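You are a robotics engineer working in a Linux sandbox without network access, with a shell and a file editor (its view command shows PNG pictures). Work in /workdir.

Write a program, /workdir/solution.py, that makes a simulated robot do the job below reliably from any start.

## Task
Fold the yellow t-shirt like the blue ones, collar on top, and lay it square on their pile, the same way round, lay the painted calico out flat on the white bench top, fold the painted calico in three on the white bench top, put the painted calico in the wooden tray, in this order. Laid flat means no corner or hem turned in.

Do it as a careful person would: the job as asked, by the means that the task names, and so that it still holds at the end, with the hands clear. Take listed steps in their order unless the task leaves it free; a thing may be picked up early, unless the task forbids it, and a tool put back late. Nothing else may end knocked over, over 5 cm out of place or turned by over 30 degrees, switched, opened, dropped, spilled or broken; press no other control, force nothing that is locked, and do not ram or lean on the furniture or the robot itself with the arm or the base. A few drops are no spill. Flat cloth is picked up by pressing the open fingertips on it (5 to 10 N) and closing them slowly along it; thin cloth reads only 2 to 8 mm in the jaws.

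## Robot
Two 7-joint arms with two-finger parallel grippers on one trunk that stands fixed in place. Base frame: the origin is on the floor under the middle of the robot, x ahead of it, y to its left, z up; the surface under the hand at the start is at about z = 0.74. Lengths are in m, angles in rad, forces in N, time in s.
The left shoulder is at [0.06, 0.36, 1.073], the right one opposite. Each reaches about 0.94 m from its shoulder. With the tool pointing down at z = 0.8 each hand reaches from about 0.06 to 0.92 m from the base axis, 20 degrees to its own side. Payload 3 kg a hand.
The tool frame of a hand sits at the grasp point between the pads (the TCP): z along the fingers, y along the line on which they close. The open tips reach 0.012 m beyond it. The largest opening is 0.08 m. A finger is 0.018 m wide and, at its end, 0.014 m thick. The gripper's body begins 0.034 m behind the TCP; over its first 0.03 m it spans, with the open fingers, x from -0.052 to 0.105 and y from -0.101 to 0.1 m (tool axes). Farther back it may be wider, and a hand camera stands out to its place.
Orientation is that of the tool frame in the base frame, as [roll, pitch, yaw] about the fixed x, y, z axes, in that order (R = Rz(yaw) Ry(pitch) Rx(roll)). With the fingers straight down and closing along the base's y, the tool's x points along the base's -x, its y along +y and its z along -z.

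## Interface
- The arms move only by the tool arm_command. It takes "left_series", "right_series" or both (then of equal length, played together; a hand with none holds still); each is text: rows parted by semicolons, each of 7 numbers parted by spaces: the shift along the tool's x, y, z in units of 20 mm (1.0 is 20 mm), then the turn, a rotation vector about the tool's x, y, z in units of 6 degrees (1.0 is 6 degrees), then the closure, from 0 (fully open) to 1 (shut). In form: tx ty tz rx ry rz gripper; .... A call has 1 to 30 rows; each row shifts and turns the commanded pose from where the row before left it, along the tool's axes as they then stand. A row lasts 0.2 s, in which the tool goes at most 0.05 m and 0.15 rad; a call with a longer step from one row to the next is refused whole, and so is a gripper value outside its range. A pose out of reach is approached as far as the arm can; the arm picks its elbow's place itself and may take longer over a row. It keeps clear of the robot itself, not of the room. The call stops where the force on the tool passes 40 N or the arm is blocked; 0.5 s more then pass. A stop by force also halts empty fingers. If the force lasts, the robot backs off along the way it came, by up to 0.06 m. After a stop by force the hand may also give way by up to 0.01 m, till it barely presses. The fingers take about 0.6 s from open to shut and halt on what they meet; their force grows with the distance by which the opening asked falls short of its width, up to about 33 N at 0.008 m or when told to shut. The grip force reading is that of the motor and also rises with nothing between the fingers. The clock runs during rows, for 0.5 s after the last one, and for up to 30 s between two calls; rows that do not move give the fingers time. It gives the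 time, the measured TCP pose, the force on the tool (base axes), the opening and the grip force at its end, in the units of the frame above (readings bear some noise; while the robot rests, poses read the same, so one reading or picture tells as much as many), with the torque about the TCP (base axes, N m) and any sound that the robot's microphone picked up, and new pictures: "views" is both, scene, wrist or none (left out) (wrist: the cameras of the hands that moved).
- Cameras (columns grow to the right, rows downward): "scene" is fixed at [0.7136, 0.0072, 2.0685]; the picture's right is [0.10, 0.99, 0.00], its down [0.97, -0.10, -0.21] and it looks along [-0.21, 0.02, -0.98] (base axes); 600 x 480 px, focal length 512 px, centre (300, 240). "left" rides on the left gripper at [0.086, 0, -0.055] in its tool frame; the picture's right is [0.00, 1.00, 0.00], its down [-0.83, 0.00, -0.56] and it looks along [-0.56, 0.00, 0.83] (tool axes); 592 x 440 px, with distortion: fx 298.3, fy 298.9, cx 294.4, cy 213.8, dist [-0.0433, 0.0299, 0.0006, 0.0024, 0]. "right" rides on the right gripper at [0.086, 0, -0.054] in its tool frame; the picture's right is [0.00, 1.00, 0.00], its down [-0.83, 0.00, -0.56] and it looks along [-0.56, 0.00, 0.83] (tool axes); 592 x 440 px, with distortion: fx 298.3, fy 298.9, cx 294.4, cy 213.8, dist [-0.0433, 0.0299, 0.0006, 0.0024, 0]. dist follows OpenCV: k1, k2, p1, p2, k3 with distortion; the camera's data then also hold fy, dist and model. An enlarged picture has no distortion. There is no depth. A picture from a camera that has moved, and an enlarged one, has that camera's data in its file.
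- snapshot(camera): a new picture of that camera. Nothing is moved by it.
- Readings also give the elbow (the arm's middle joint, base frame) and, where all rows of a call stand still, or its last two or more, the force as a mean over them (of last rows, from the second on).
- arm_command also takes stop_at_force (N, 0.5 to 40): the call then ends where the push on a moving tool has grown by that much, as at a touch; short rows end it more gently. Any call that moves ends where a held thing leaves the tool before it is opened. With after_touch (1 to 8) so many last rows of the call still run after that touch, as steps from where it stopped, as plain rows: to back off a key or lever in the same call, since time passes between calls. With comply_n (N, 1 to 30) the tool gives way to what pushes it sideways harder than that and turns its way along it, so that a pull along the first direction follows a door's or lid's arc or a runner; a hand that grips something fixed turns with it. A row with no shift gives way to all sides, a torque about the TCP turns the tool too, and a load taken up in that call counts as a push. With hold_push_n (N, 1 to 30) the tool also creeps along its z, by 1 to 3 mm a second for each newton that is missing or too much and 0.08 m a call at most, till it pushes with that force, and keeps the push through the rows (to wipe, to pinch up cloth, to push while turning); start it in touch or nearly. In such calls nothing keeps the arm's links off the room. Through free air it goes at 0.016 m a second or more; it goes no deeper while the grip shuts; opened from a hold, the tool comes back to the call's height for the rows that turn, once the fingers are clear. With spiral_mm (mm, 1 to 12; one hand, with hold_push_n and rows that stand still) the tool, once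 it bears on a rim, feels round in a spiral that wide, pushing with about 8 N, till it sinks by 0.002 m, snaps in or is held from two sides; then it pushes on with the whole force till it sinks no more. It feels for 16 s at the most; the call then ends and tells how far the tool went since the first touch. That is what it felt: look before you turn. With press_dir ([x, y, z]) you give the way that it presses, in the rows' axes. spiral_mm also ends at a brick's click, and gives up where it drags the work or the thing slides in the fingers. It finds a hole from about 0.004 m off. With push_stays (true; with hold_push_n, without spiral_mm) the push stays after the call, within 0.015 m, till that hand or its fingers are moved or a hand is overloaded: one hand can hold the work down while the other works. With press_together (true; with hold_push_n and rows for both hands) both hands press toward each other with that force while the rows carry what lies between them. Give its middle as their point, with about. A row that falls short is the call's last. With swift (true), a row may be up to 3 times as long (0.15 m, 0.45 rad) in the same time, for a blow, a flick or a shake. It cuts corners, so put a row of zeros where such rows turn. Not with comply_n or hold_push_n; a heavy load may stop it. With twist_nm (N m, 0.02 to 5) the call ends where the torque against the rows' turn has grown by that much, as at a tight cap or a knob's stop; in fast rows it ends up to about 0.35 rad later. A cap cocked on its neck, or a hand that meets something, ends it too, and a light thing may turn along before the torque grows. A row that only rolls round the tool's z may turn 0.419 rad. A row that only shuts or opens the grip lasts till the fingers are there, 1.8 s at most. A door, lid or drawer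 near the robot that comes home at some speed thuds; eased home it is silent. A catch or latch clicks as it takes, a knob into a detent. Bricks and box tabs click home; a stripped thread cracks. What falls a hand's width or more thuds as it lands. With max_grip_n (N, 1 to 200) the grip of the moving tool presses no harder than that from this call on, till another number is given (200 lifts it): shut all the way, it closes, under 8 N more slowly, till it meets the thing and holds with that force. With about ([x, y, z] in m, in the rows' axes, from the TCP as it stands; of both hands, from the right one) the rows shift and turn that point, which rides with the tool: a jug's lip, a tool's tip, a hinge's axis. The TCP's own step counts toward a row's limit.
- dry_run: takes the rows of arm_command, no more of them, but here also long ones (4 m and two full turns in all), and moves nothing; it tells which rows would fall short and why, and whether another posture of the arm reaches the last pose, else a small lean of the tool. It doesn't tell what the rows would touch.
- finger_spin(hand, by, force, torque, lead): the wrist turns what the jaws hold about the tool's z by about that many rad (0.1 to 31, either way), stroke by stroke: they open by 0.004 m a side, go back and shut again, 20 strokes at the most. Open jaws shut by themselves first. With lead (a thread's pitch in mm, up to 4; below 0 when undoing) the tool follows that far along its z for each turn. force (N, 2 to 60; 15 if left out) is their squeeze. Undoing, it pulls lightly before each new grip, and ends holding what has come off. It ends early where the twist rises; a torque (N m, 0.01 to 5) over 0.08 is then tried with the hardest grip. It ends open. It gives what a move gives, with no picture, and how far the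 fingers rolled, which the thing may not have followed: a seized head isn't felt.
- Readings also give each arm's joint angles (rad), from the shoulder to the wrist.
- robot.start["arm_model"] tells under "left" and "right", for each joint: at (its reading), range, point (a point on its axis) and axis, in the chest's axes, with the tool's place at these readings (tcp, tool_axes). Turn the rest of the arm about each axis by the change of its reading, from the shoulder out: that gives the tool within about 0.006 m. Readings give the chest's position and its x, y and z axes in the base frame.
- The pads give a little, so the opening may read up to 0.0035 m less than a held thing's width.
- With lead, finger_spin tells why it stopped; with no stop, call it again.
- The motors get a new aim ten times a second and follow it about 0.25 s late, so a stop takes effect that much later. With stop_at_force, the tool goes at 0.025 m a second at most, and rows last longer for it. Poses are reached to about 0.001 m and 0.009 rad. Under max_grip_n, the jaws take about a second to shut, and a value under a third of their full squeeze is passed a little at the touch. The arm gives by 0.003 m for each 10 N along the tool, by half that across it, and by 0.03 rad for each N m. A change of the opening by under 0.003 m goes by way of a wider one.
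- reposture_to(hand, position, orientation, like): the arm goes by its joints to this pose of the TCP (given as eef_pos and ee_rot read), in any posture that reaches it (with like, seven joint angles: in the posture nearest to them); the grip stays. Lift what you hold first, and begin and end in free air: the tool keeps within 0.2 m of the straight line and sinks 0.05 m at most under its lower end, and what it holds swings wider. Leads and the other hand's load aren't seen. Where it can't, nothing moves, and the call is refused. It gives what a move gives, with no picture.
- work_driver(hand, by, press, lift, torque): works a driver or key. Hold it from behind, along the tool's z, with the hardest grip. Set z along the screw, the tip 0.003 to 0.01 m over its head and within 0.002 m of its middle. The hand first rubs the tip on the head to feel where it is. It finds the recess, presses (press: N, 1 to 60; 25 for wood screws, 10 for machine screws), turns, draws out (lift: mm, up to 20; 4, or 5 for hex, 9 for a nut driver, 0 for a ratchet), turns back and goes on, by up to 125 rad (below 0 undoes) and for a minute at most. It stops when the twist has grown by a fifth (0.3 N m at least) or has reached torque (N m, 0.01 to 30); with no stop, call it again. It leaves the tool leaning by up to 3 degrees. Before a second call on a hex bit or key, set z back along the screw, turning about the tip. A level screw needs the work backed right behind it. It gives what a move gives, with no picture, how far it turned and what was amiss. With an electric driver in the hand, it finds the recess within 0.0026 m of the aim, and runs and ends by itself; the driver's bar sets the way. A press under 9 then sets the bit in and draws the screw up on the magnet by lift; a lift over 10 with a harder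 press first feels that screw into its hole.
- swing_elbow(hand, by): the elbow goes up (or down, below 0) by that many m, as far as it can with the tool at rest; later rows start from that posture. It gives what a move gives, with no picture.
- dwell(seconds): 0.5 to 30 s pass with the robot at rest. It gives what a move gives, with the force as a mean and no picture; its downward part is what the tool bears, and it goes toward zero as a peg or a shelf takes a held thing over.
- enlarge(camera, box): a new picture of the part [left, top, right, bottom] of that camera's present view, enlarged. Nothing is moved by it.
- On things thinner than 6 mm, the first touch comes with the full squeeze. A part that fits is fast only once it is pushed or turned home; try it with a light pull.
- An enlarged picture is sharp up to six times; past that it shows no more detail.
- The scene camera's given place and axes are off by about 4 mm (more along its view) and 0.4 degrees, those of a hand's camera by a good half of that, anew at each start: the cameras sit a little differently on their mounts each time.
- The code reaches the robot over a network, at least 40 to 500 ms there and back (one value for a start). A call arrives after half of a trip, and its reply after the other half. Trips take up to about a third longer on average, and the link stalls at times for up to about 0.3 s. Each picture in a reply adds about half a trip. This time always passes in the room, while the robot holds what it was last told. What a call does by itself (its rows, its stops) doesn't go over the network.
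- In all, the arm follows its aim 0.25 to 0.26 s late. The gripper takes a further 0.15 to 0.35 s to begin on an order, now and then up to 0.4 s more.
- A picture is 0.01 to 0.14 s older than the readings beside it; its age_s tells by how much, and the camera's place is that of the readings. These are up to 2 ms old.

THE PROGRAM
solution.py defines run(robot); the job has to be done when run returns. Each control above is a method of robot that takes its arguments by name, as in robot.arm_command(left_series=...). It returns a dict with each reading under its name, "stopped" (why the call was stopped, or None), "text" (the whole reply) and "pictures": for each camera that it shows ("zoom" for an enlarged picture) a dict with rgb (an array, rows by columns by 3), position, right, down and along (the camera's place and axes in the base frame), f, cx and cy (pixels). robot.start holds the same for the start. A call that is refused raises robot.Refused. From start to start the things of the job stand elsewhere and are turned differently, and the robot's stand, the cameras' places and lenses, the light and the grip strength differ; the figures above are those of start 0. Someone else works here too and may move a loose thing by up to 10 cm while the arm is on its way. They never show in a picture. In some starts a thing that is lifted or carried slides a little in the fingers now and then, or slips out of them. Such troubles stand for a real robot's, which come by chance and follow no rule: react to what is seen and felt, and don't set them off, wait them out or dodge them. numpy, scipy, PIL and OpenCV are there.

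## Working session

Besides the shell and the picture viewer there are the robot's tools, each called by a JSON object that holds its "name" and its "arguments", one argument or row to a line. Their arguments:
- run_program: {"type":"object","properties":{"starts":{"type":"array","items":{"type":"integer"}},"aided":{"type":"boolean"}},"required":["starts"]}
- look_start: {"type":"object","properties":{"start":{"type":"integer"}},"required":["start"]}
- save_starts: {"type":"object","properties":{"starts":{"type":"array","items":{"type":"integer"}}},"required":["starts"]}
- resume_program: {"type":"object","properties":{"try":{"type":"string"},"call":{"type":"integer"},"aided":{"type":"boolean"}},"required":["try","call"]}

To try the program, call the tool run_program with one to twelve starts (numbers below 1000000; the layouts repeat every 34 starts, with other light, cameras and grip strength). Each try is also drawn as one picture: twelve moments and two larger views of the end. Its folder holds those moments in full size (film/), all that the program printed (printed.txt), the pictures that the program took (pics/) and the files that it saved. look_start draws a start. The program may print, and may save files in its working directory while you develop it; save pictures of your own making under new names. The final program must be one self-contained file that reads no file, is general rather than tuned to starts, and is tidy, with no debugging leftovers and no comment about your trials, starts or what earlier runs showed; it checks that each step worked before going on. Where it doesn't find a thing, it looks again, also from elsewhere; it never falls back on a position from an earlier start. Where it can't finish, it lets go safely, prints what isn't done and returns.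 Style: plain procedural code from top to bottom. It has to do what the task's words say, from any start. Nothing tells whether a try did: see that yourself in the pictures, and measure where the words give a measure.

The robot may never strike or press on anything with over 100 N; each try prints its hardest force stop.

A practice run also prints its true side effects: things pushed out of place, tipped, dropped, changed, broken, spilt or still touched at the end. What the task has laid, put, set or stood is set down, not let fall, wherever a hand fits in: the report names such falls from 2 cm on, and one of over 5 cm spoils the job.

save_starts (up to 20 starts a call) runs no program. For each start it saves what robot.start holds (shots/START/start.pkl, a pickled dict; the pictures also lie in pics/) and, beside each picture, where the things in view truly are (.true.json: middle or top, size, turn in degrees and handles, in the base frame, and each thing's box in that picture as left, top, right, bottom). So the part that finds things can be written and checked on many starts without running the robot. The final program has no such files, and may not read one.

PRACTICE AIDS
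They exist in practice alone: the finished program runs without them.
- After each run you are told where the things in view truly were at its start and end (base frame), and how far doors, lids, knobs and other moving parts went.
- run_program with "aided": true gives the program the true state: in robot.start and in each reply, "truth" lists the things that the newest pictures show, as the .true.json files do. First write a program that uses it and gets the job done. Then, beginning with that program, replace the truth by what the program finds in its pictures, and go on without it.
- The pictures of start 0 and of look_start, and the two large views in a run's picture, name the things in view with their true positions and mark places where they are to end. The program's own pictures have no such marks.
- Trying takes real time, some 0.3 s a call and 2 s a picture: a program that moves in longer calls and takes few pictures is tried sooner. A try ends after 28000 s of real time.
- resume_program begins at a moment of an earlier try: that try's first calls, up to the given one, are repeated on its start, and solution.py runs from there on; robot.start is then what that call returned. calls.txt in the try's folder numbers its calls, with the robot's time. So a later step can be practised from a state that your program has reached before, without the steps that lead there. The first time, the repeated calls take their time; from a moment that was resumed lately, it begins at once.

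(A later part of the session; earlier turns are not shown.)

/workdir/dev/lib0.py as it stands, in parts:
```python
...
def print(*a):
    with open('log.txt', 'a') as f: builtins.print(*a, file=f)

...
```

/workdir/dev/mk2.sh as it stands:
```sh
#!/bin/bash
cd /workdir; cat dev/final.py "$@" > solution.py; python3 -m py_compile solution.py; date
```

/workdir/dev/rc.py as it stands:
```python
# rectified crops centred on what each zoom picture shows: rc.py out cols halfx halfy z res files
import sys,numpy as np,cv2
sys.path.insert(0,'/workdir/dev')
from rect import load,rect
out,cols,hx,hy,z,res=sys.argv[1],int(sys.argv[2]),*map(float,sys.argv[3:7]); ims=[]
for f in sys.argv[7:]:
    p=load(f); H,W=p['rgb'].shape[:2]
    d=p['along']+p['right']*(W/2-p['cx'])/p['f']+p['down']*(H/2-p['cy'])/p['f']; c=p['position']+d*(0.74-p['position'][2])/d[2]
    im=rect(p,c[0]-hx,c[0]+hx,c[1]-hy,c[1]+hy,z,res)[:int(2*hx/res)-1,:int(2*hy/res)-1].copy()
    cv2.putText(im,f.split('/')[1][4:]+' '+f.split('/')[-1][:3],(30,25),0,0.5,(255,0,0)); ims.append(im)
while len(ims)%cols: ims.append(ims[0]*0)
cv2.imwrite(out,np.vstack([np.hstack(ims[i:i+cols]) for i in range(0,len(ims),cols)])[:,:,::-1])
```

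```bash
cd /workdir && sed -n 740,1100p dev/final.py
```

```text
    if not is_rectangle(packet, length / 2, S['pile']['width'], 0.045):
        raise RuntimeError('it has come out of its folds')
    return packet


def turn_packet(packet, length, lane):
    """Turns the packet half round, so that lifting it by its fold and draping it brings the collar on top, far end.

    It turns clear of the calico, and then goes out to where the left arm can lift it without winding up its shoulder.
    """
    for _ in range(3):
        shift, turn = np.array([0.48, lane]) - packet['mid'], 184 - angle(packet['u'])
        legs = [(shift, 0), (shift, turn), (shift + 0.125 * X, turn)]
        pressed = slide({'right': (packet['mid'], -45)}, packet['mid'], legs, 0.012, 0.08)
        if pressed and abs(state('right')[3] + 45 - turn) > 30:
            break
        packet = look_at_packet(length)
        if pressed:
            return packet
    raise RuntimeError('it could not be turned round')


def over_pile(hand, along, z):
    """The state of a hand that holds the shirt's fold over the pile; it leans where that helps its reach."""
    pile = S['pile']
    p = pile['mid'] + along * pile['u'] + (SIDE[hand] * 0.068 + 0.003) * pile['v']
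    if hand == 'left':
        lean = (0, -np.interp(reach(hand, pile['mid'] + 0.123 * pile['u']), [0.7, 0.88], [8, 25]))
    else:
        lean = (-np.interp(reach(hand, p), [0.19, 0.38], [30, 0]), 0)
    return spot(p, z, yaw_along(pile['u'], -90 * SIDE[hand]), 1, lean)


def drape_on_pile(packet):
    """Lifts the pinched packet and lays it on the pile, collar end first. Tells whether it got there."""
    follow('pile', pile_points, 0.022)
    far, near, u = 0.139, -0.071, S['pile']['u']
    lean = -over_pile('right', near, 1)[4]
    low = PILE_TOP + 0.026 + np.interp(lean, [10, 30], [0, 0.008])
    lift = peel(HANDS, packet['u'], 0.21)
    across = glide(lift, {h: over_pile(h, far, 1.02) for h in HANDS})
    down = {h: np.array([over_pile(h, far + (near - far) * t, low + 0.185 * (1 - t ** 1.25))
                         for t in np.linspace(0, 1, 18)]) for h in HANDS}
    if not carry([lift, across, down]):
        let_go({h: packet['u'] for h in HANDS})
        return False
    paths = {}
    for h in HANDS:
        s = np.r_[state(h)[:6], closure(0.035)]
        rows = [s] * 4
        for rise in (0.004, 0.008, 0.02, 0.05, 0.09):
            back = min(1, rise / 0.01)
            rows.append(shifted(s, -0.018 * back * u, rise))
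            if h == 'right':        # its wrist has to keep off its shoulder
                rows[-1] += np.r_[0.02 * lean * rise * u, 0, 0, -min(6, 30 - lean) * back, 0, 0]
        paths[h] = np.array(rows)
    send(paths)
    return True


def fold_and_stack_shirt():
    shirt = look_at_shirt()
    half, keep = shirt['width'] / 2, S['pile']['width'] / 2 - 0.0015
    sleeve = (farthest(shirt['points'], shirt['v']) - shirt['hem']) @ shirt['v']
    shirt = fold_left_side(shirt, half, keep)
    fold_right_side(shirt, sleeve, keep)

    calico_end = look(calico_points, 'the calico')[:, 1].max()
    lane = min(max(0.04, S['pile']['mid'][1] + 0.26, calico_end + keep + 0.01), 0.12)
    packet, length = fold_hem_to_collar(lane)
    packet = turn_packet(packet, length, lane)

    for attempt in range(5):
        S['pile'] = look_down_on(pile_points, 'the blue pile')
        held = pinch(end_pinches(packet, 1), attempt == 0, thick=0.012, least_gap=0.0045 * (attempt < 3), **SHIRT_FOLD)
        if held and drape_on_pile(packet):
            break
        packet = look_at_packet(length)
    else:
        raise RuntimeError('the folded shirt could not be lifted')
    laid, pile = look_down_on(laid_packet_points, 'the yellow shirt'), S['pile']
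    square = np.linalg.norm(laid['mid'] - pile['mid']) < 0.04 and abs(angle(laid['u']) - angle(pile['u'])) < 15
    if not square or not is_rectangle(laid, length / 2, pile['width'], 0.05):
        raise RuntimeError("it doesn't lie square on the pile")


# ---------------------------------------------------------------------------------------------- the calico

def look_at_calico():
    """The calico; its axis u points to the left and v toward the robot."""
    return box_of(look(calico_points, 'the calico'), Y)


def free_span():
    """The y from and to which the bench is free between the pile and the tray."""
    return S['pile']['points'][:, 1].max(), S['tray']['points'][:, 1].min()


def work_place():
    """Where the flat calico's middle should lie: its right edge a hand's breadth from the pile, clear of the tray."""
    right, left = free_span()
    y = min(max(0.05, right + 0.105 + CALICO[0] / 2), left - 0.02 - CALICO[0] / 2)
    return np.array([hem_line() + 0.045 + CALICO[1] / 2, y])


def is_flat(cloth):
    """Whether the calico has its full size and all four corners."""
    diagonals = [np.linalg.norm(corner(cloth, 1, j) - corner(cloth, -1, -j)) for j in (1, -1)]
    return (cloth['length'] > CALICO[0] - 0.011 and cloth['width'] > CALICO[1] - 0.014
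            and area(cloth['points']) > 0.93 * CALICO[0] * CALICO[1] and min(diagonals) > np.hypot(*CALICO) - 0.025)


def slide_calico(cloth, goal):
    """Slides the calico round the pile to the goal. While the left hand can't reach it, the right one pulls it."""
    mid, u, v = cloth['mid'], cloth['u'], cloth['v']
    thick = 0.0 if is_flat(cloth) else 0.008
    turn, shift = 90 - angle(u), goal - mid
    at = {h: (mid + SIDE[h] * 0.11 * u + 0.04 * v, -90 * SIDE[h]) for h in HANDS}
    if reach('left', at['left'][0]) > REACH or mid[1] < -0.17:
        grip = 0.38 * cloth['length'] * u + 0.04 * v
        clear_of_pile = S['pile']['points'][:, 0].max() + 0.05 + cloth['width'] / 2
        x, y = np.array([np.clip(clear_of_pile, goal[0], max(mid[0], goal[0])), goal[1]]) + turned(grip, turn)
        y = min(y, SHOULDER['right'][1] + np.sqrt(max(REACH ** 2 - (x - SHOULDER['right'][0]) ** 2, 0)))
        slide({'right': (mid + grip, 0)}, mid + grip, [(np.array([x, y]) - mid - grip, turn)], thick)
    else:
        past_pile = max(free_span()[0] + 0.03 + cloth['length'] / 2 - mid[1], 0)
        slide(at, mid, [(past_pile * Y, turn), (shift, turn)], thick)


def stretch(cloth, edge):
    """Strokes the calico taut between the two corners of its near (1) or far (-1) edge."""
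    at = {h: corner(cloth, SIDE[h], edge) - 0.03 * SIDE[h] * cloth['u'] - 0.045 * edge * cloth['v'] for h in HANDS}
    line = at['left'] - at['right']
    stroke = line * max((CALICO[0] - 0.048) / np.linalg.norm(line) - 1, 0.02) / 2
    yaw = {h: yaw_along(cloth['v'], -90 * SIDE[h]) for h in HANDS}
    places = {h: [(at[h] + SIDE[h] * stroke * t, yaw[h]) for t in np.linspace(0, 1, 9)] for h in HANDS}
    press_along({h: (at[h], yaw[h]) for h in HANDS}, places, 0.003, 0.03)


def hang_out(cloth, goal):
    """Lifts the calico by its near corners, so that it hangs open, and drapes it on the bench again."""
    at = {h: (corner(cloth, SIDE[h], 1) - 0.025 * SIDE[h] * cloth['u'], cloth['v'], -90 * SIDE[h]) for h in HANDS}
    if pinch(at, False, **CALICO_EDGE):
        half = min(CALICO[0] / 2 - 0.025, 0.56 * np.linalg.norm(at['left'][0] - at['right'][0]))
        lift = peel(HANDS, cloth['v'], CALICO[1] - 0.04)
        way = [(goal + (0.15 - 0.245 * t) * X, TOUCH + 0.004 + 0.23 * (1 - t ** 1.2)) for t in np.linspace(0, 1, 18)]
        down = {h: np.array([spot(p + SIDE[h] * half * Y, z, -90 * SIDE[h]) for p, z in way]) for h in HANDS}
        across = glide(lift, {h: shifted(down[h][0], (0, 0), 0.03) for h in HANDS})
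        carry([lift, across, down])
        let_go({h: -X for h in HANDS}, sweep=0.035)


def lay_calico_flat():
    remedies = ['stretch', 'hang out', 'stretch', 'hang out']
    for _ in range(12):
        cloth, goal = look_at_calico(), work_place()
        if np.linalg.norm(cloth['mid'] - goal) > 0.03 or abs(angle(cloth['u']) - 90) > 8:
            slide_calico(cloth, goal)
        elif is_flat(cloth):
            return cloth
        elif not remedies:
            break
        elif remedies.pop(0) == 'stretch':
            stretch(cloth, 1)
            stretch(look_at_calico(), -1)
        else:
            hang_out(cloth, goal)
    raise RuntimeError("it doesn't come to lie flat")


def fold_calico_end(cloth, end, flap, wary):
    """Folds the left (1) or right (-1) end over by `flap`, or first slides the calico to where both hands get at it."""
    mid, u, n = cloth['mid'], cloth['u'], end * cloth['u']
    corners = {h: corner(cloth, end, -SIDE[h]) for h in HANDS}
    inset = min(0.017, ((corners['right'] - corners['left']) @ cloth['v'] - IN_LINE) / 2)
    at = {h: (corners[h] + SIDE[h] * inset * cloth['v'], n, 0) for h in HANDS}
    right, left = free_span()
    y = [p[1] for p in corners.values()]
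    if end == 1:
        shift = -max(0, max(y) + 0.035 - left, 1.1 * (reach('right', at['right'][0] - 0.015 * n) - REACH))
    else:
        shift = max(0, right + 0.09 - min(y))
    if abs(shift) > 0.004:
        on_cloth = {h: (mid + SIDE[h] * 0.09 * u, -90 * SIDE[h]) for h in HANDS}
        slide(on_cloth, mid, [((shift - 0.01 * end) * Y, 0)], 0.002)
    elif pinch(at, wary, **CALICO_EDGE):
        crease = mid @ n + cloth['length'] / 2 - flap
        flaps = {h: at[h][0] @ n - crease - CALICO_EDGE['bite'] - 0.003 for h in at}
        if end == 1:        # the fingers have to clear the first crease, or they drag the whole packet along
            fold_over(at, n, flaps, 0.006, 0.055, HIGH_STROKE)
        else:
            fold_over(at, n, flaps, 0.004, 0.035)


def curled_edge(cloth, floor):
    """Where paint shows on the folded calico: there its top flap is turned back."""
    box = around(cloth['points'], 0.03)
    view = top_view([enlarged(snapshot('scene'), box)], box, floor + 0.008)
    paint = morph(view['ok'] & inside(view['xy'], cloth, 0.015) & (view['red'] < -0.15), cv2.MORPH_OPEN, 3)
    return view['xy'][paint & ~inside(view['xy'], S['pile'], 0.02)]


def smooth_flap(cloth, toward, floor, limit=np.inf):
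    """Strokes a turned-back edge of the top flap over again, no farther than `limit`. Tells whether it lies flat."""
    along = perp(toward)
    for height in (0.017, 0.014, 0.011, None):
        paint = curled_edge(cloth, floor)
        if area(paint) < 0.0002 or height is None:
            return area(paint) < 0.0002
        first = np.percentile(paint @ toward, 5) - 0.04
        places = [first * toward + (np.mean(paint @ along) + d) * along for d in np.linspace(-0.15, 0.15, 61)]
        easy = [p for p in places if 0.3 < reach('left', p) < REACH + 0.01] or places
        p = min(easy, key=lambda p: np.linalg.norm(p - places[30]))
        s = spot(p, floor + 0.012 + height, yaw_along(along, -90), 0)
        stroke = min(0.1, limit - first) * toward
        if approach({'left': shifted(s, (0, 0), 0.03)}):
            move({'left': [s, shifted(s, stroke), shifted(s, stroke, 0.03)]}, step=0.012)
        park()


def fold_calico_in_three(cloth):
    third = cloth['length'] / 3
    for attempt in range(9):
        if cloth['length'] > 2.4 * third:
            cloth = cloth if is_flat(cloth) else lay_calico_flat()
            fold_calico_end(cloth, -1, third - 0.007, attempt == 0)
        elif cloth['length'] > 1.4 * third:
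            fold_calico_end(cloth, 1, cloth['length'] / 2 + 0.003, attempt == 1)
        elif is_rectangle(cloth, third, CALICO[1], 0.045):
            smooth_flap(cloth, -cloth['u'], TABLE)
            return look_at_calico()
        else:
            break
        cloth = look_at_calico()
    raise RuntimeError("its folds didn't come out right")


def over_tray(along, z, lean):
    """The left hand's state over the tray. It leans outward to keep off the wall, and inward near its own shoulder.

    Its line runs a little to the left, since the top flap's free edge would curl against the right wall.
    """
    u = turned(S['tray']['u'], 3)
    p = S['tray']['mid'] + along * u + 0.005 * perp(u)
    lean -= np.interp(reach('left', p), [0.19, 0.36], [25, 0])
    return spot(p, z, yaw_along(u, -90), 1, lean * u)


def drape_in_tray(cloth):
    """Lifts the pinched calico and lays it in the tray, far end first. Tells whether it got there."""
    follow('tray', tray_points, 0.011)
    hang = cloth['width'] - ALL_LAYERS['bite']
    far = cloth['width'] / 2 - 0.002
    lean = np.interp(reach('left', over_tray(far, 1, 0)), [0.66, 0.78], [0, 35])
    lift = peel(['left'], cloth['v'], hang, 1.1, 20)        # from past its far end, so that its sides don't curl under
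    across = glide(lift, {'left': over_tray(far, TOUCH + hang + 0.07, lean)})
    down = {'left': np.array([over_tray(far - (hang + 0.008) * t, TOUCH + 0.011 + (hang + 0.012) * (1 - t),
                                        lean * max(0, 1 - 2 * t)) for t in np.linspace(0, 1, 20)])}
    if carry([lift, across, down]):
        let_go({'left': -S['tray']['u']}, sweep=0.035)
        return True
    let_go({'left': cloth['v']}, sweep=0.035)
    return False


def put_calico_in_tray(cloth):
    size = cloth['length'], cloth['width']
    for attempt in range(6):
        follow('tray', tray_points, 0.011)
        end = cloth['mid'] + cloth['width'] / 2 * cloth['v']
        if end[0] < hem_line() or reach('left', end) < 0.3:
            slide({'left': (cloth['mid'], 0)}, cloth['mid'], [(0.05 * X, 0)])
        elif pinch({'left': (end, cloth['v'], -90)}, attempt == 0, thick=0.003,
                   least_gap=0.0034 if attempt < 3 else 0.0027, **ALL_LAYERS) and drape_in_tray(cloth):
            break
        cloth = look_at_calico()
        if not is_rectangle(cloth, *size, 0.045):
            raise RuntimeError('it has come out of its folds')
    else:
        raise RuntimeError('it could not be lifted')

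    for attempt in range(3):
        tray = S['tray'] = look_at_tray()
        stowed = box_of(look(stowed_calico_points, 'the calico', 0.015), tray['u'])
        if attempt == 2 or inside(stowed['points'], tray, -0.018).mean() > 0.995:
            break
        turn = angle(tray['u']) - angle(stowed['u'])
        slide({'left': (stowed['mid'], 0)}, stowed['mid'], [(tray['mid'] - stowed['mid'], turn)], 0.009)
    if inside(stowed['points'], tray, 0).mean() < 0.97:
        raise RuntimeError("it hangs over the tray's rim")
    if not smooth_flap(tray, -tray['v'], TABLE + 0.005, tray['width'] / 2 - 0.028 - tray['mid'] @ tray['v']):
        raise RuntimeError('it lies there, but an edge of it stays turned back')


# ---------------------------------------------------------------------------------------------- the job

def let_go_safely():
    """Sets down whatever is in the fingers, opens them and takes the hands away."""
    full = [h for h in HANDS if holds(h)]
    if full:
        move({h: [np.r_[state(h)[:2], TOUCH + 0.01, state(h)[3:]]] for h in full}, step=0.02, stop_at_force=4)
        let_go({h: X for h in full}, sweep=0)
    park()


def run(robot):
    S.update(robot=robot, now=robot.start, grip={h: closure(robot.start[h + '_finger_gap']) for h in HANDS},
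             warp=np.eye(2, 3), white={camera: np.array([0.09, 0.16]) for camera in HANDS + ('scene',)})
    steps = ['fold the yellow shirt and lay it on the pile', 'lay the calico flat', 'fold the calico in three',
             'put the calico in the tray']
    try:
        calibrate_cameras()
        S['pile'], S['tray'] = look_down_on(pile_points, 'the blue pile'), look_at_tray()
        fold_and_stack_shirt()
        steps.pop(0)
        cloth = lay_calico_flat()
        steps.pop(0)
        cloth = fold_calico_in_three(cloth)
        steps.pop(0)
        put_calico_in_tray(cloth)
        print('Done.')
    except (RuntimeError, ValueError, IndexError, robot.Refused) as trouble:
        print(f'Not done: {steps[0]} ({trouble})', *steps[1:], sep='; ')
        let_go_safely()
```

```bash
cd /workdir && bash dev/mk2.sh && cmp solution.py dev/final.py && grep -nE "open\(|log\.txt|imwrite|pickle|truth|\.save" solution.py; awk 'length>120' solution.py | wc -l; python3 - <<'E'
import ast
src=open('/workdir/solution.py').read()
t=ast.parse(src)
names=[n.name for n in t.body if isinstance(n,ast.FunctionDef)]
for n in t.body:
    if isinstance(n,ast.Assign):
        for x in ast.walk(n.targets[0]):
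            if isinstance(x,ast.Name): names.append(x.id)
used={x.id for x in ast.walk(t) if isinstance(x,ast.Name) and isinstance(x.ctx,ast.Load)}
print('unused top-level:',[n for n in names if n not in used])
for f in t.body:
    if isinstance(f,ast.FunctionDef):
        st={x.id for x in ast.walk(f) if isinstance(x,ast.Name) and isinstance(x.ctx,ast.Store)}|{a.arg for a in f.args.args}
        ld={x.id for x in ast.walk(f) if isinstance(x,ast.Name) and isinstance(x.ctx,ast.Load)}
        u=st-ld-{'_'}
        if u: print(f.name,u)
E
```

```text
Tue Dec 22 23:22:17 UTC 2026
0
unused top-level: ['run']
```

{"name": "run_program", "arguments": {
  "starts": [7006,7010,7012,7014,7016,7020,7022,7027,7030,7034,7029,7035]
}}

```text
start 7006: the program ran to its end; ended at 416 s after 176 calls; force stops 0; side effects: none; picture: runs/047_start7006/film.png
truly, at the start (base frame, m): yellow t-shirt middle [0.528, 0.02, 0.742]; painted calico middle [0.672, -0.416, 0.751]; white bench top top [0.597, 0.0, 0.74], turned -90.0 degrees; calico tray top [0.732, 0.457, 0.745], turned 2.0 degrees; folded blue t-shirt middle [0.397, -0.367, 0.771], turned -89.0 degrees; folded blue t-shirt middle [0.395, -0.364, 0.75], turned -92.0 degrees
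truly, at the end (base frame, m): yellow t-shirt middle [0.391, -0.368, 0.796]; painted calico middle [0.73, 0.453, 0.75]; white bench top top [0.597, 0.0, 0.74], turned -90.0 degrees; calico tray top [0.732, 0.457, 0.745], turned 2.0 degrees
Done.

start 7010: the program ran to its end; ended at 437 s after 180 calls; force stops 0; side effects: none; picture: runs/047_start7010/film.png
truly, at the start (base frame, m): yellow t-shirt middle [0.478, 0.12, 0.742]; painted calico middle [0.686, -0.32, 0.741]; white bench top top [0.547, 0.1, 0.74], turned -90.0 degrees; calico tray top [0.425, 0.549, 0.745], turned -165.0 degrees; folded blue t-shirt middle [0.353, -0.278, 0.771], turned -92.0 degrees; folded blue t-shirt middle [0.352, -0.277, 0.75], turned -95.0 degrees
truly, at the end (base frame, m): yellow t-shirt middle [0.352, -0.28, 0.794]; painted calico middle [0.422, 0.554, 0.751]; white bench top top [0.547, 0.1, 0.74], turned -90.0 degrees; calico tray top [0.425, 0.549, 0.745], turned -165.0 degrees
Done.

start 7012: the program ran to its end; ended at 435 s after 155 calls; force stops 0; side effects: none; picture: runs/047_start7012/film.png
truly, at the start (base frame, m): yellow t-shirt middle [0.588, 0.147, 0.742]; painted calico middle [0.767, -0.295, 0.741]; white bench top top [0.647, 0.1, 0.74], turned -90.0 degrees; calico tray top [0.517, 0.525, 0.745], turned 0.0 degrees; folded blue t-shirt middle [0.46, -0.263, 0.771], turned -86.0 degrees; folded blue t-shirt middle [0.461, -0.258, 0.75], turned -89.0 degrees; wooden tray middle [0.517, 0.525, 0.752], turned 0.0 degrees
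truly, at the end (base frame, m): yellow t-shirt middle [0.461, -0.263, 0.795]; painted calico middle [0.521, 0.53, 0.75]; white bench top top [0.647, 0.1, 0.74], turned -90.0 degrees; calico tray top [0.517, 0.526, 0.745], turned 0.0 degrees
Done.

start 7014: the program ran to its end; ended at 382 s after 154 calls; force stops 0; side effects: none; picture: runs/047_start7014/film.png
truly, at the start (base frame, m): yellow t-shirt middle [0.578, 0.17, 0.742]; painted calico middle [0.751, -0.248, 0.741]; white bench top top [0.647, 0.15, 0.74], turned -90.0 degrees; calico tray top [0.596, 0.597, 0.745], turned 7.0 degrees; folded blue t-shirt middle [0.455, -0.232, 0.771], turned -89.0 degrees; wooden tray middle [0.596, 0.597, 0.752], turned 7.0 degrees
truly, at the end (base frame, m): yellow t-shirt middle [0.455, -0.237, 0.796]; painted calico middle [0.587, 0.589, 0.752]; white bench top top [0.647, 0.15, 0.74], turned -90.0 degrees; calico tray top [0.596, 0.597, 0.745], turned 7.0 degrees
Done.

start 7016: the program ran to its end; ended at 424 s after 161 calls; force stops 1, the hardest at 40 N; side effects: none; picture: runs/047_start7016/film.png
truly, at the start (base frame, m): yellow t-shirt middle [0.478, 0.12, 0.742]; painted calico middle [0.664, -0.326, 0.741]; white bench top top [0.547, 0.1, 0.74], turned -90.0 degrees; calico tray top [0.51, 0.552, 0.745], turned -168.0 degrees; folded blue t-shirt middle [0.359, -0.243, 0.771], turned -89.0 degrees; folded blue t-shirt middle [0.357, -0.239, 0.75], turned -92.0 degrees
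truly, at the end (base frame, m): yellow t-shirt middle [0.349, -0.242, 0.796]; painted calico middle [0.51, 0.555, 0.75]; white bench top top [0.547, 0.1, 0.74], turned -90.0 degrees; calico tray top [0.51, 0.552, 0.745], turned -168.0 degrees
Done.

start 7020: the program ran to its end; ended at 413 s after 168 calls; force stops 0; side effects: none; picture: runs/047_start7020/film.png
truly, at the start (base frame, m): yellow t-shirt middle [0.578, 0.22, 0.742]; painted calico middle [0.744, -0.213, 0.741]; white bench top top [0.647, 0.2, 0.74], turned -90.0 degrees; calico tray top [0.511, 0.655, 0.745], turned 172.0 degrees; folded blue t-shirt middle [0.451, -0.187, 0.771], turned -88.0 degrees; folded blue t-shirt middle [0.45, -0.183, 0.75], turned -90.0 degrees; wooden tray middle [0.511, 0.655, 0.752], turned 172.0 degrees
truly, at the end (base frame, m): yellow t-shirt middle [0.454, -0.188, 0.794]; painted calico middle [0.508, 0.651, 0.751]; white bench top top [0.647, 0.2, 0.74], turned -90.0 degrees; calico tray top [0.511, 0.655, 0.745], turned 172.0 degrees
Done.

start 7022: the program ran to its end; ended at 423 s after 169 calls; force stops 0; side effects: none; picture: runs/047_start7022/film.png
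truly, at the start (base frame, m): yellow t-shirt middle [0.458, 0.136, 0.742]; painted calico middle [0.694, -0.327, 0.741]; white bench top top [0.547, 0.1, 0.74], turned -90.0 degrees; calico tray top [0.417, 0.525, 0.745], turned 0.0 degrees; folded blue t-shirt middle [0.357, -0.261, 0.771], turned -88.0 degrees; folded blue t-shirt middle [0.356, -0.258, 0.75], turned -91.0 degrees
truly, at the end (base frame, m): yellow t-shirt middle [0.346, -0.262, 0.795]; painted calico middle [0.416, 0.523, 0.75]; white bench top top [0.547, 0.1, 0.74], turned -90.0 degrees; calico tray top [0.417, 0.525, 0.745], turned 0.0 degrees
Done.

start 7027: the program ran to its end; ended at 464 s after 168 calls; force stops 0; side effects: none; picture: runs/047_start7027/film.png
truly, at the start (base frame, m): yellow t-shirt middle [0.478, 0.07, 0.742]; painted calico middle [0.657, -0.379, 0.741]; white bench top top [0.547, 0.05, 0.74], turned -90.0 degrees; calico tray top [0.474, 0.455, 0.745], turned -177.0 degrees; folded blue t-shirt middle [0.355, -0.3, 0.771], turned -85.0 degrees; folded blue t-shirt middle [0.356, -0.294, 0.75], turned -87.0 degrees; wooden tray middle [0.474, 0.455, 0.752], turned -177.0 degrees
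truly, at the end (base frame, m): yellow t-shirt middle [0.342, -0.299, 0.794]; painted calico middle [0.471, 0.452, 0.75]; white bench top top [0.547, 0.05, 0.74], turned -90.0 degrees; calico tray top [0.474, 0.455, 0.745], turned -177.0 degrees
Done.

start 7030: the program ran to its end; ended at 445 s after 161 calls; force stops 0; side effects: none; picture: runs/047_start7030/film.png
truly, at the start (base frame, m): yellow t-shirt middle [0.528, 0.07, 0.742]; painted calico middle [0.697, -0.376, 0.741]; white bench top top [0.597, 0.05, 0.74], turned -90.0 degrees; folded blue t-shirt middle [0.405, -0.313, 0.771], turned -89.0 degrees; folded blue t-shirt middle [0.403, -0.31, 0.75], turned -91.0 degrees
truly, at the end (base frame, m): yellow t-shirt middle [0.397, -0.321, 0.795]; painted calico middle [0.478, 0.496, 0.751]; white bench top top [0.597, 0.05, 0.74], turned -90.0 degrees; calico tray top [0.485, 0.492, 0.745], turned 19.0 degrees
Done.

start 7034: the program ran to its end; ended at 426 s after 157 calls; force stops 0; side effects: none; picture: runs/047_start7034/film.png
truly, at the start (base frame, m): yellow t-shirt middle [0.621, 0.186, 0.742]; painted calico middle [0.773, -0.247, 0.741]; white bench top top [0.647, 0.15, 0.74], turned -90.0 degrees; calico tray top [0.517, 0.575, 0.745], turned 0.0 degrees; folded blue t-shirt middle [0.455, -0.213, 0.771], turned -89.0 degrees; folded blue t-shirt middle [0.453, -0.21, 0.75], turned -91.0 degrees
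truly, at the end (base frame, m): yellow t-shirt middle [0.458, -0.211, 0.795]; painted calico middle [0.514, 0.581, 0.752]; white bench top top [0.647, 0.15, 0.74], turned -90.0 degrees; calico tray top [0.517, 0.575, 0.745], turned 0.0 degrees
Done.

start 7029: the program ran to its end; ended at 475 s after 172 calls; force stops 0; side effects: none; picture: runs/047_start7029/film.png
truly, at the start (base frame, m): yellow t-shirt middle [0.561, 0.028, 0.742]; painted calico middle [0.722, -0.416, 0.751]; white bench top top [0.647, 0.0, 0.74], turned -90.0 degrees; calico tray top [0.517, 0.425, 0.745], turned 0.0 degrees; folded blue t-shirt middle [0.449, -0.338, 0.771], turned -90.0 degrees; folded blue t-shirt middle [0.447, -0.335, 0.75], turned -93.0 degrees
truly, at the end (base frame, m): yellow t-shirt middle [0.439, -0.338, 0.797]; painted calico middle [0.514, 0.414, 0.751]; white bench top top [0.647, 0.0, 0.74], turned -90.0 degrees; calico tray top [0.517, 0.425, 0.745], turned 0.0 degrees
Done.

start 7035: the program ran to its end; ended at 433 s after 152 calls; force stops 0; side effects: none; picture: runs/047_start7035/film.png
truly, at the start (base frame, m): yellow t-shirt middle [0.578, 0.07, 0.742]; painted calico middle [0.78, -0.37, 0.741]; white bench top top [0.647, 0.05, 0.74], turned -90.0 degrees; calico tray top [0.542, 0.486, 0.745], turned 14.0 degrees; folded blue t-shirt middle [0.45, -0.356, 0.771], turned -89.0 degrees; folded blue t-shirt middle [0.448, -0.352, 0.75], turned -91.0 degrees
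truly, at the end (base frame, m): yellow t-shirt middle [0.436, -0.352, 0.797]; painted calico middle [0.543, 0.484, 0.75]; white bench top top [0.647, 0.05, 0.74], turned -90.0 degrees; calico tray top [0.542, 0.486, 0.745], turned 14.0 degrees
Done.
```

```bash
cd /workdir && cmp solution.py dev/final.py && cat dev/ends.py && python3 dev/ends.py 047 && ls runs/047_start7016 && cat runs/047_start7016/calls.txt | cut -c1-220 | grep -n -i -E "stop|force" | grep -v stop_at_force | head
```

```text
# ends.py run : laid shirts (hand close-up) -> /tmp/a.png, trays -> /tmp/b.png
import cv2,glob,json,sys,subprocess,numpy as np
ds=sorted(d for d in glob.glob(f'runs/{sys.argv[1]}_start*')); ims=[]
for d in ds:
    c=[f for f in sorted(glob.glob(d+'/pics/*_right.png'))[1:] if abs(json.load(open(f[:-4]+'.json'))['position'][2]-1.158)<0.012]
    im=cv2.imread(c[-1])[20:290,170:420]; im=cv2.resize(im,None,fx=1.4,fy=1.4,interpolation=cv2.INTER_CUBIC); cv2.putText(im,d.split('start')[1],(5,20),0,.7,(0,0,255),2); ims.append(im)
while len(ims)%4: ims.append(ims[0]*0)
cv2.imwrite('/tmp/a.png',np.vstack([np.hstack(ims[i:i+4]) for i in range(0,len(ims),4)]))
subprocess.run(['python3','dev/rc.py','/tmp/b.png','4','0.2','0.14','0.75','0.0009']+[sorted(glob.glob(d+'/pics/*zoom.png'))[-1] for d in ds])
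calls.txt
film
film.png
pics
printed.txt
solution.py
```

View /tmp/a.png

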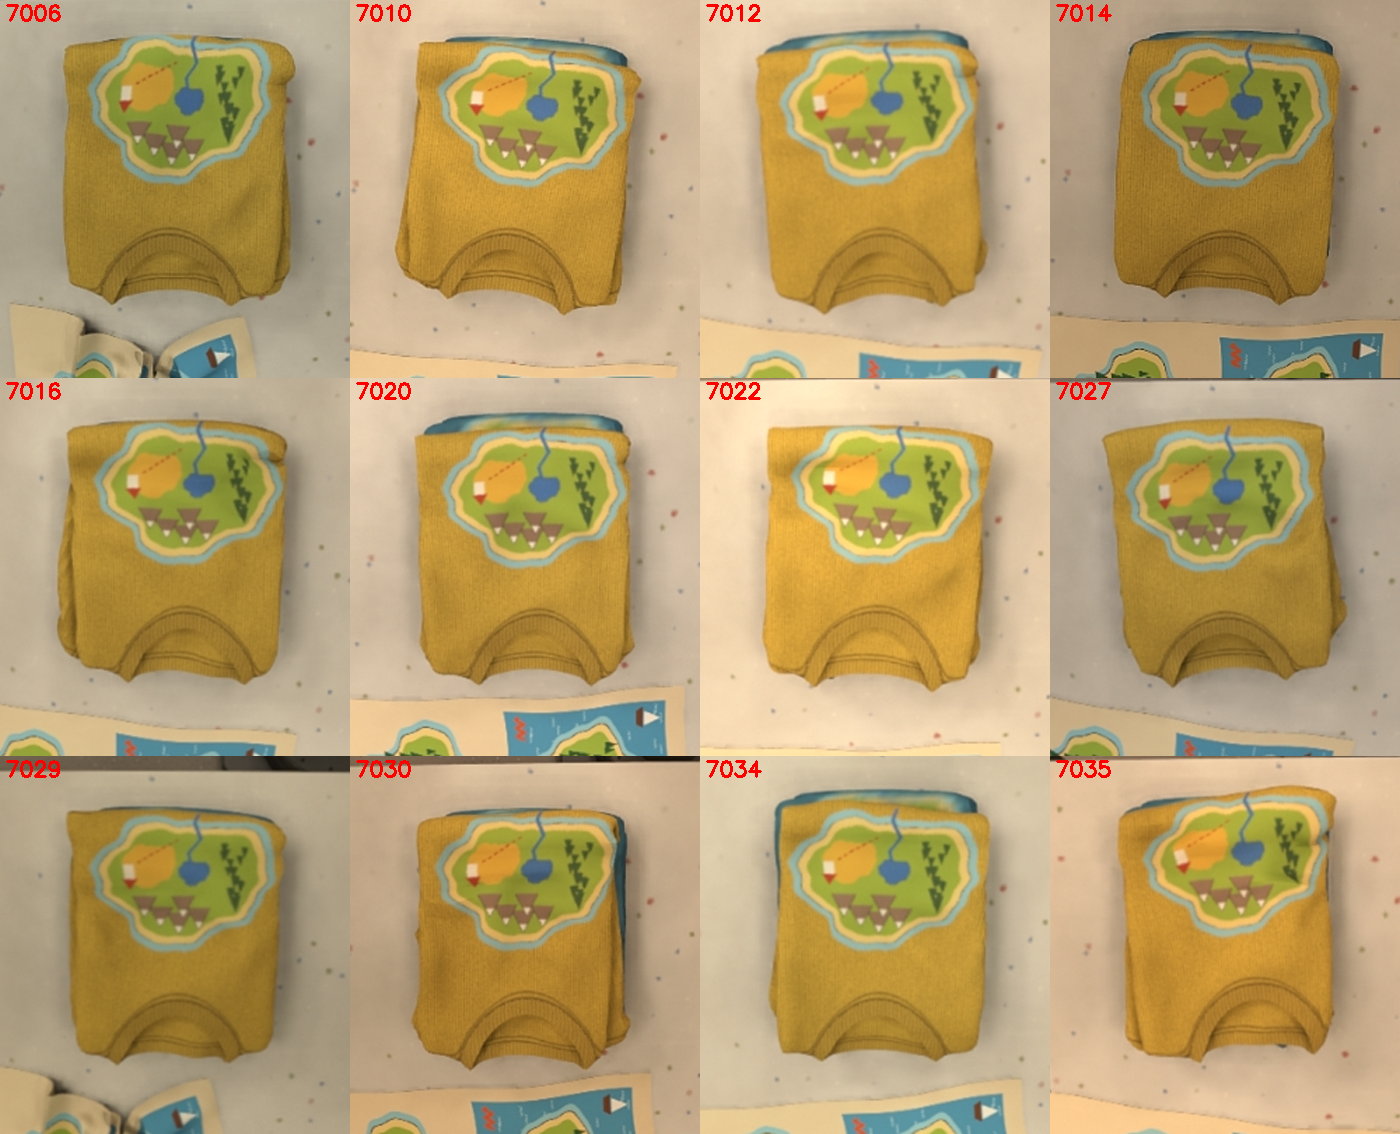

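View /tmp/b.png

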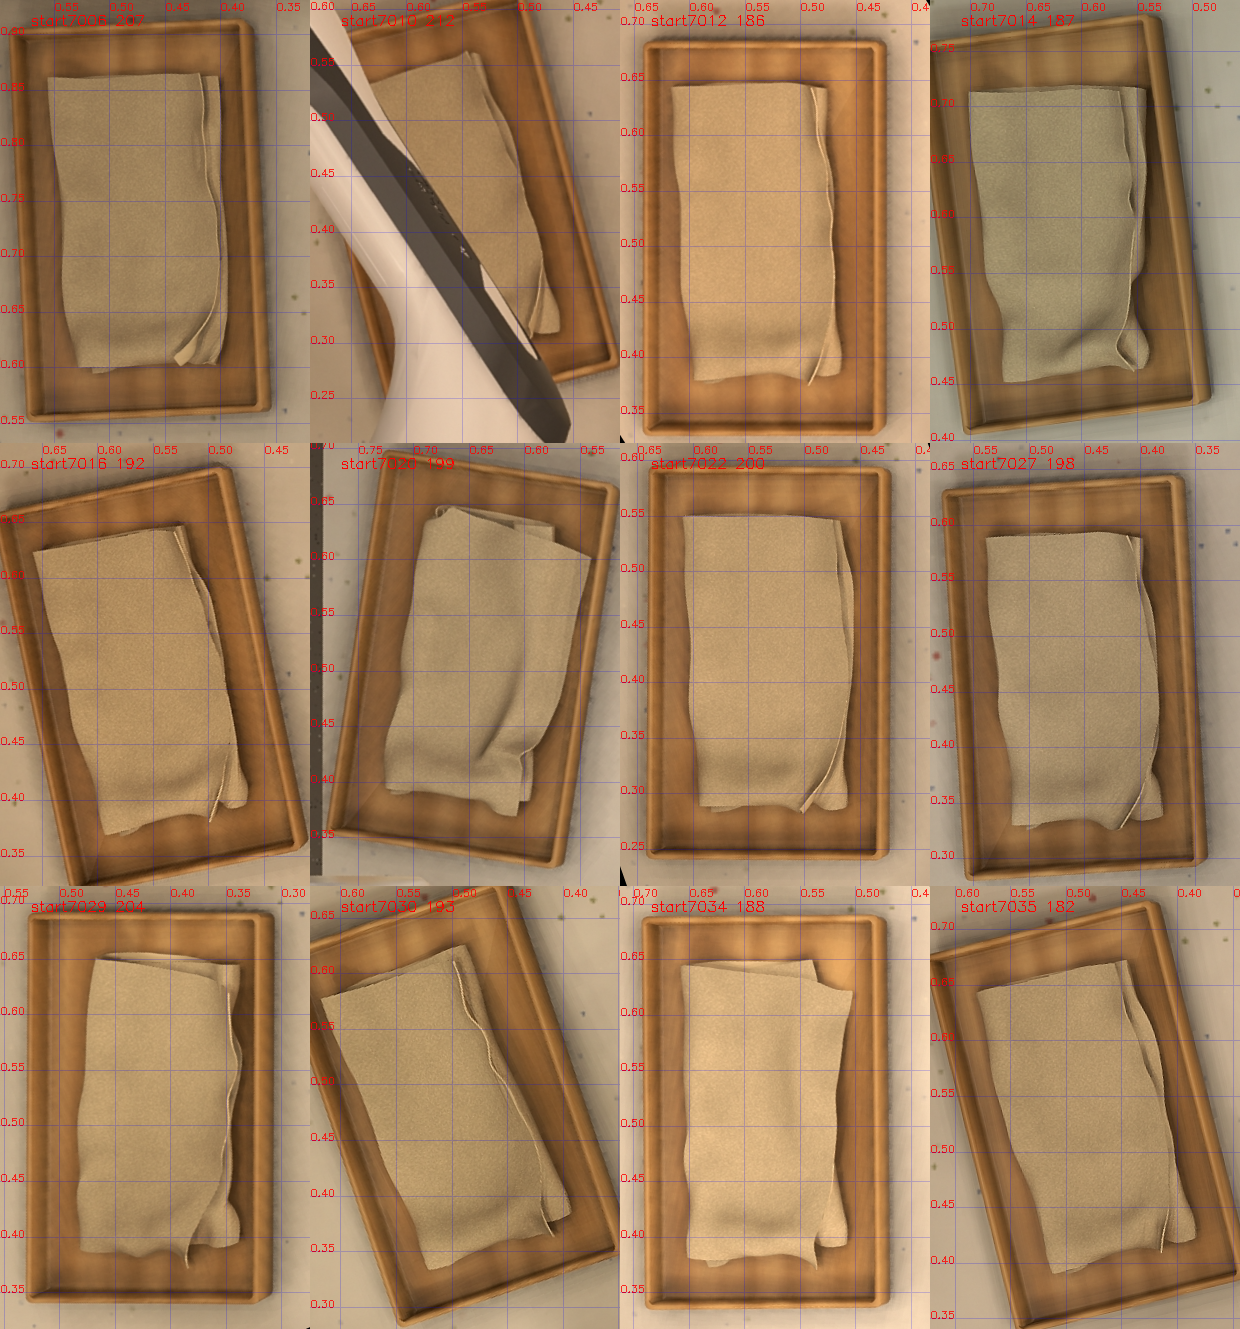

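```bash
cd /workdir && cut -c1-200 runs/047_start7016/calls.txt; cat runs/047_start7016/printed.txt
```

```text
1 1.8 s arm_command
2 2.0 s snapshot
3 2.2 s snapshot
4 6.2 s arm_command
5 7.9 s reposture_to
6 9.5 s reposture_to
7 9.7 s snapshot
8 9.9 s enlarge
9 10.5 s snapshot
10 11.0 s enlarge
11 14.0 s arm_command
12 14.2 s snapshot
13 18.1 s arm_command
14 18.3 s snapshot
15 18.8 s enlarge
16 19.1 s snapshot
17 19.5 s enlarge
18 26.1 s arm_command
19 28.4 s arm_command
20 31.5 s arm_command
21 37.0 s arm_command
22 37.2 s snapshot
23 37.6 s enlarge
24 44.4 s arm_command
25 45.3 s arm_command
26 45.4 s snapshot
27 45.7 s snapshot
28 48.3 s arm_command
29 56.2 s arm_command
30 59.8 s arm_command
31 67.2 s arm_command
32 72.5 s arm_command
33 74.2 s reposture_to
34 74.3 s snapshot
35 74.7 s enlarge
36 81.1 s arm_command
37 83.5 s arm_command
38 86.6 s arm_command
39 92.4 s arm_command
40 92.6 s snapshot
41 93.0 s enlarge
42 98.6 s arm_command
43 98.7 s snapshot
44 99.0 s snapshot
45 101.7 s arm_command
46 104.8 s arm_command
47 108.3 s arm_command
48 112.7 s arm_command
49 118.3 s arm_command
50 120.0 s reposture_to
51 120.1 s snapshot
52 120.5 s enlarge
53 120.8 s snapshot
54 121.2 s enlarge
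55 121.5 s snapshot
56 121.9 s enlarge
57 128.7 s arm_command
58 131.7 s arm_command
59 136.1 s arm_command
60 141.5 s arm_command
61 143.3 s reposture_to
62 143.4 s snapshot
63 143.8 s enlarge
64 148.8 s arm_command
65 149.0 s snapshot
66 149.2 s snapshot
67 152.0 s arm_command
68 159.9 s arm_command
69 164.2 s arm_command
70 167.4 s arm_command
71 172.5 s arm_command
72 172.6 s snapshot
73 173.0 s enlarge
74 178.6 s arm_command
75 180.8 s arm_command
76 187.4 s arm_command
77 192.5 s arm_command
78 198.4 s arm_command
79 203.9 s reposture_to
80 204.1 s snapshot
81 204.5 s enlarge
82 204.8 s snapshot
83 205.3 s enlarge
84 208.2 s arm_command
85 208.4 s snapshot
86 212.4 s arm_command
87 218.2 s arm_command
88 218.4 s snapshot
89 218.6 s snapshot
90 221.3 s arm_command
91 230.0 s arm_command
92 230.2 s snapshot
93 234.1 s arm_command
94 240.8 s arm_command
95 245.1 s arm_command
96 247.9 s arm_command
97 253.8 s arm_command
98 259.3 s reposture_to
99 259.4 s snapshot
100 259.8 s enlarge
101 262.9 s arm_command
102 263.1 s snapshot
103 267.1 s arm_command
104 267.3 s snapshot
105 267.7 s enlarge
106 272.5 s arm_command
107 274.6 s arm_command
108 281.3 s arm_command
109 287.1 s arm_command
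110 287.3 s snapshot
111 287.7 s enlarge
112 293.1 s arm_command
113 295.4 s arm_command
114 300.0 s arm_command
115 305.1 s arm_command
116 305.2 s snapshot
117 305.6 s enlarge
118 311.2 s arm_command
119 311.4 s snapshot
120 311.6 s snapshot
121 314.2 s arm_command
122 325.4 s arm_command
123 329.1 s arm_command
124 332.1 s arm_command
125 337.9 s arm_command
126 338.1 s snapshot
127 338.4 s enlarge
128 346.0 s arm_command
129 348.0 s arm_command
130 348.2 s snapshot
131 348.4 s snapshot
132 351.0 s arm_command
133 362.8 s arm_command
134 366.3 s arm_command
135 373.9 s arm_command
136 379.1 s arm_command
137 380.8 s reposture_to
138 381.0 s snapshot
139 381.4 s enlarge
140 381.6 s snapshot
141 381.9 s enlarge
142 382.1 s snapshot
143 382.6 s enlarge
144 382.9 s snapshot
145 387.4 s arm_command
146 387.6 s snapshot
147 390.3 s arm_command
148 393.0 s arm_command
149 395.1 s arm_command
150 395.2 s snapshot
151 399.1 s arm_command
152 405.8 s arm_command
153 410.6 s arm_command
154 417.9 s arm_command
155 422.4 s arm_command
156 422.5 s snapshot
157 423.1 s enlarge
158 423.4 s snapshot
159 423.8 s enlarge
160 424.0 s snapshot
161 424.3 s enlarge
Done.
```

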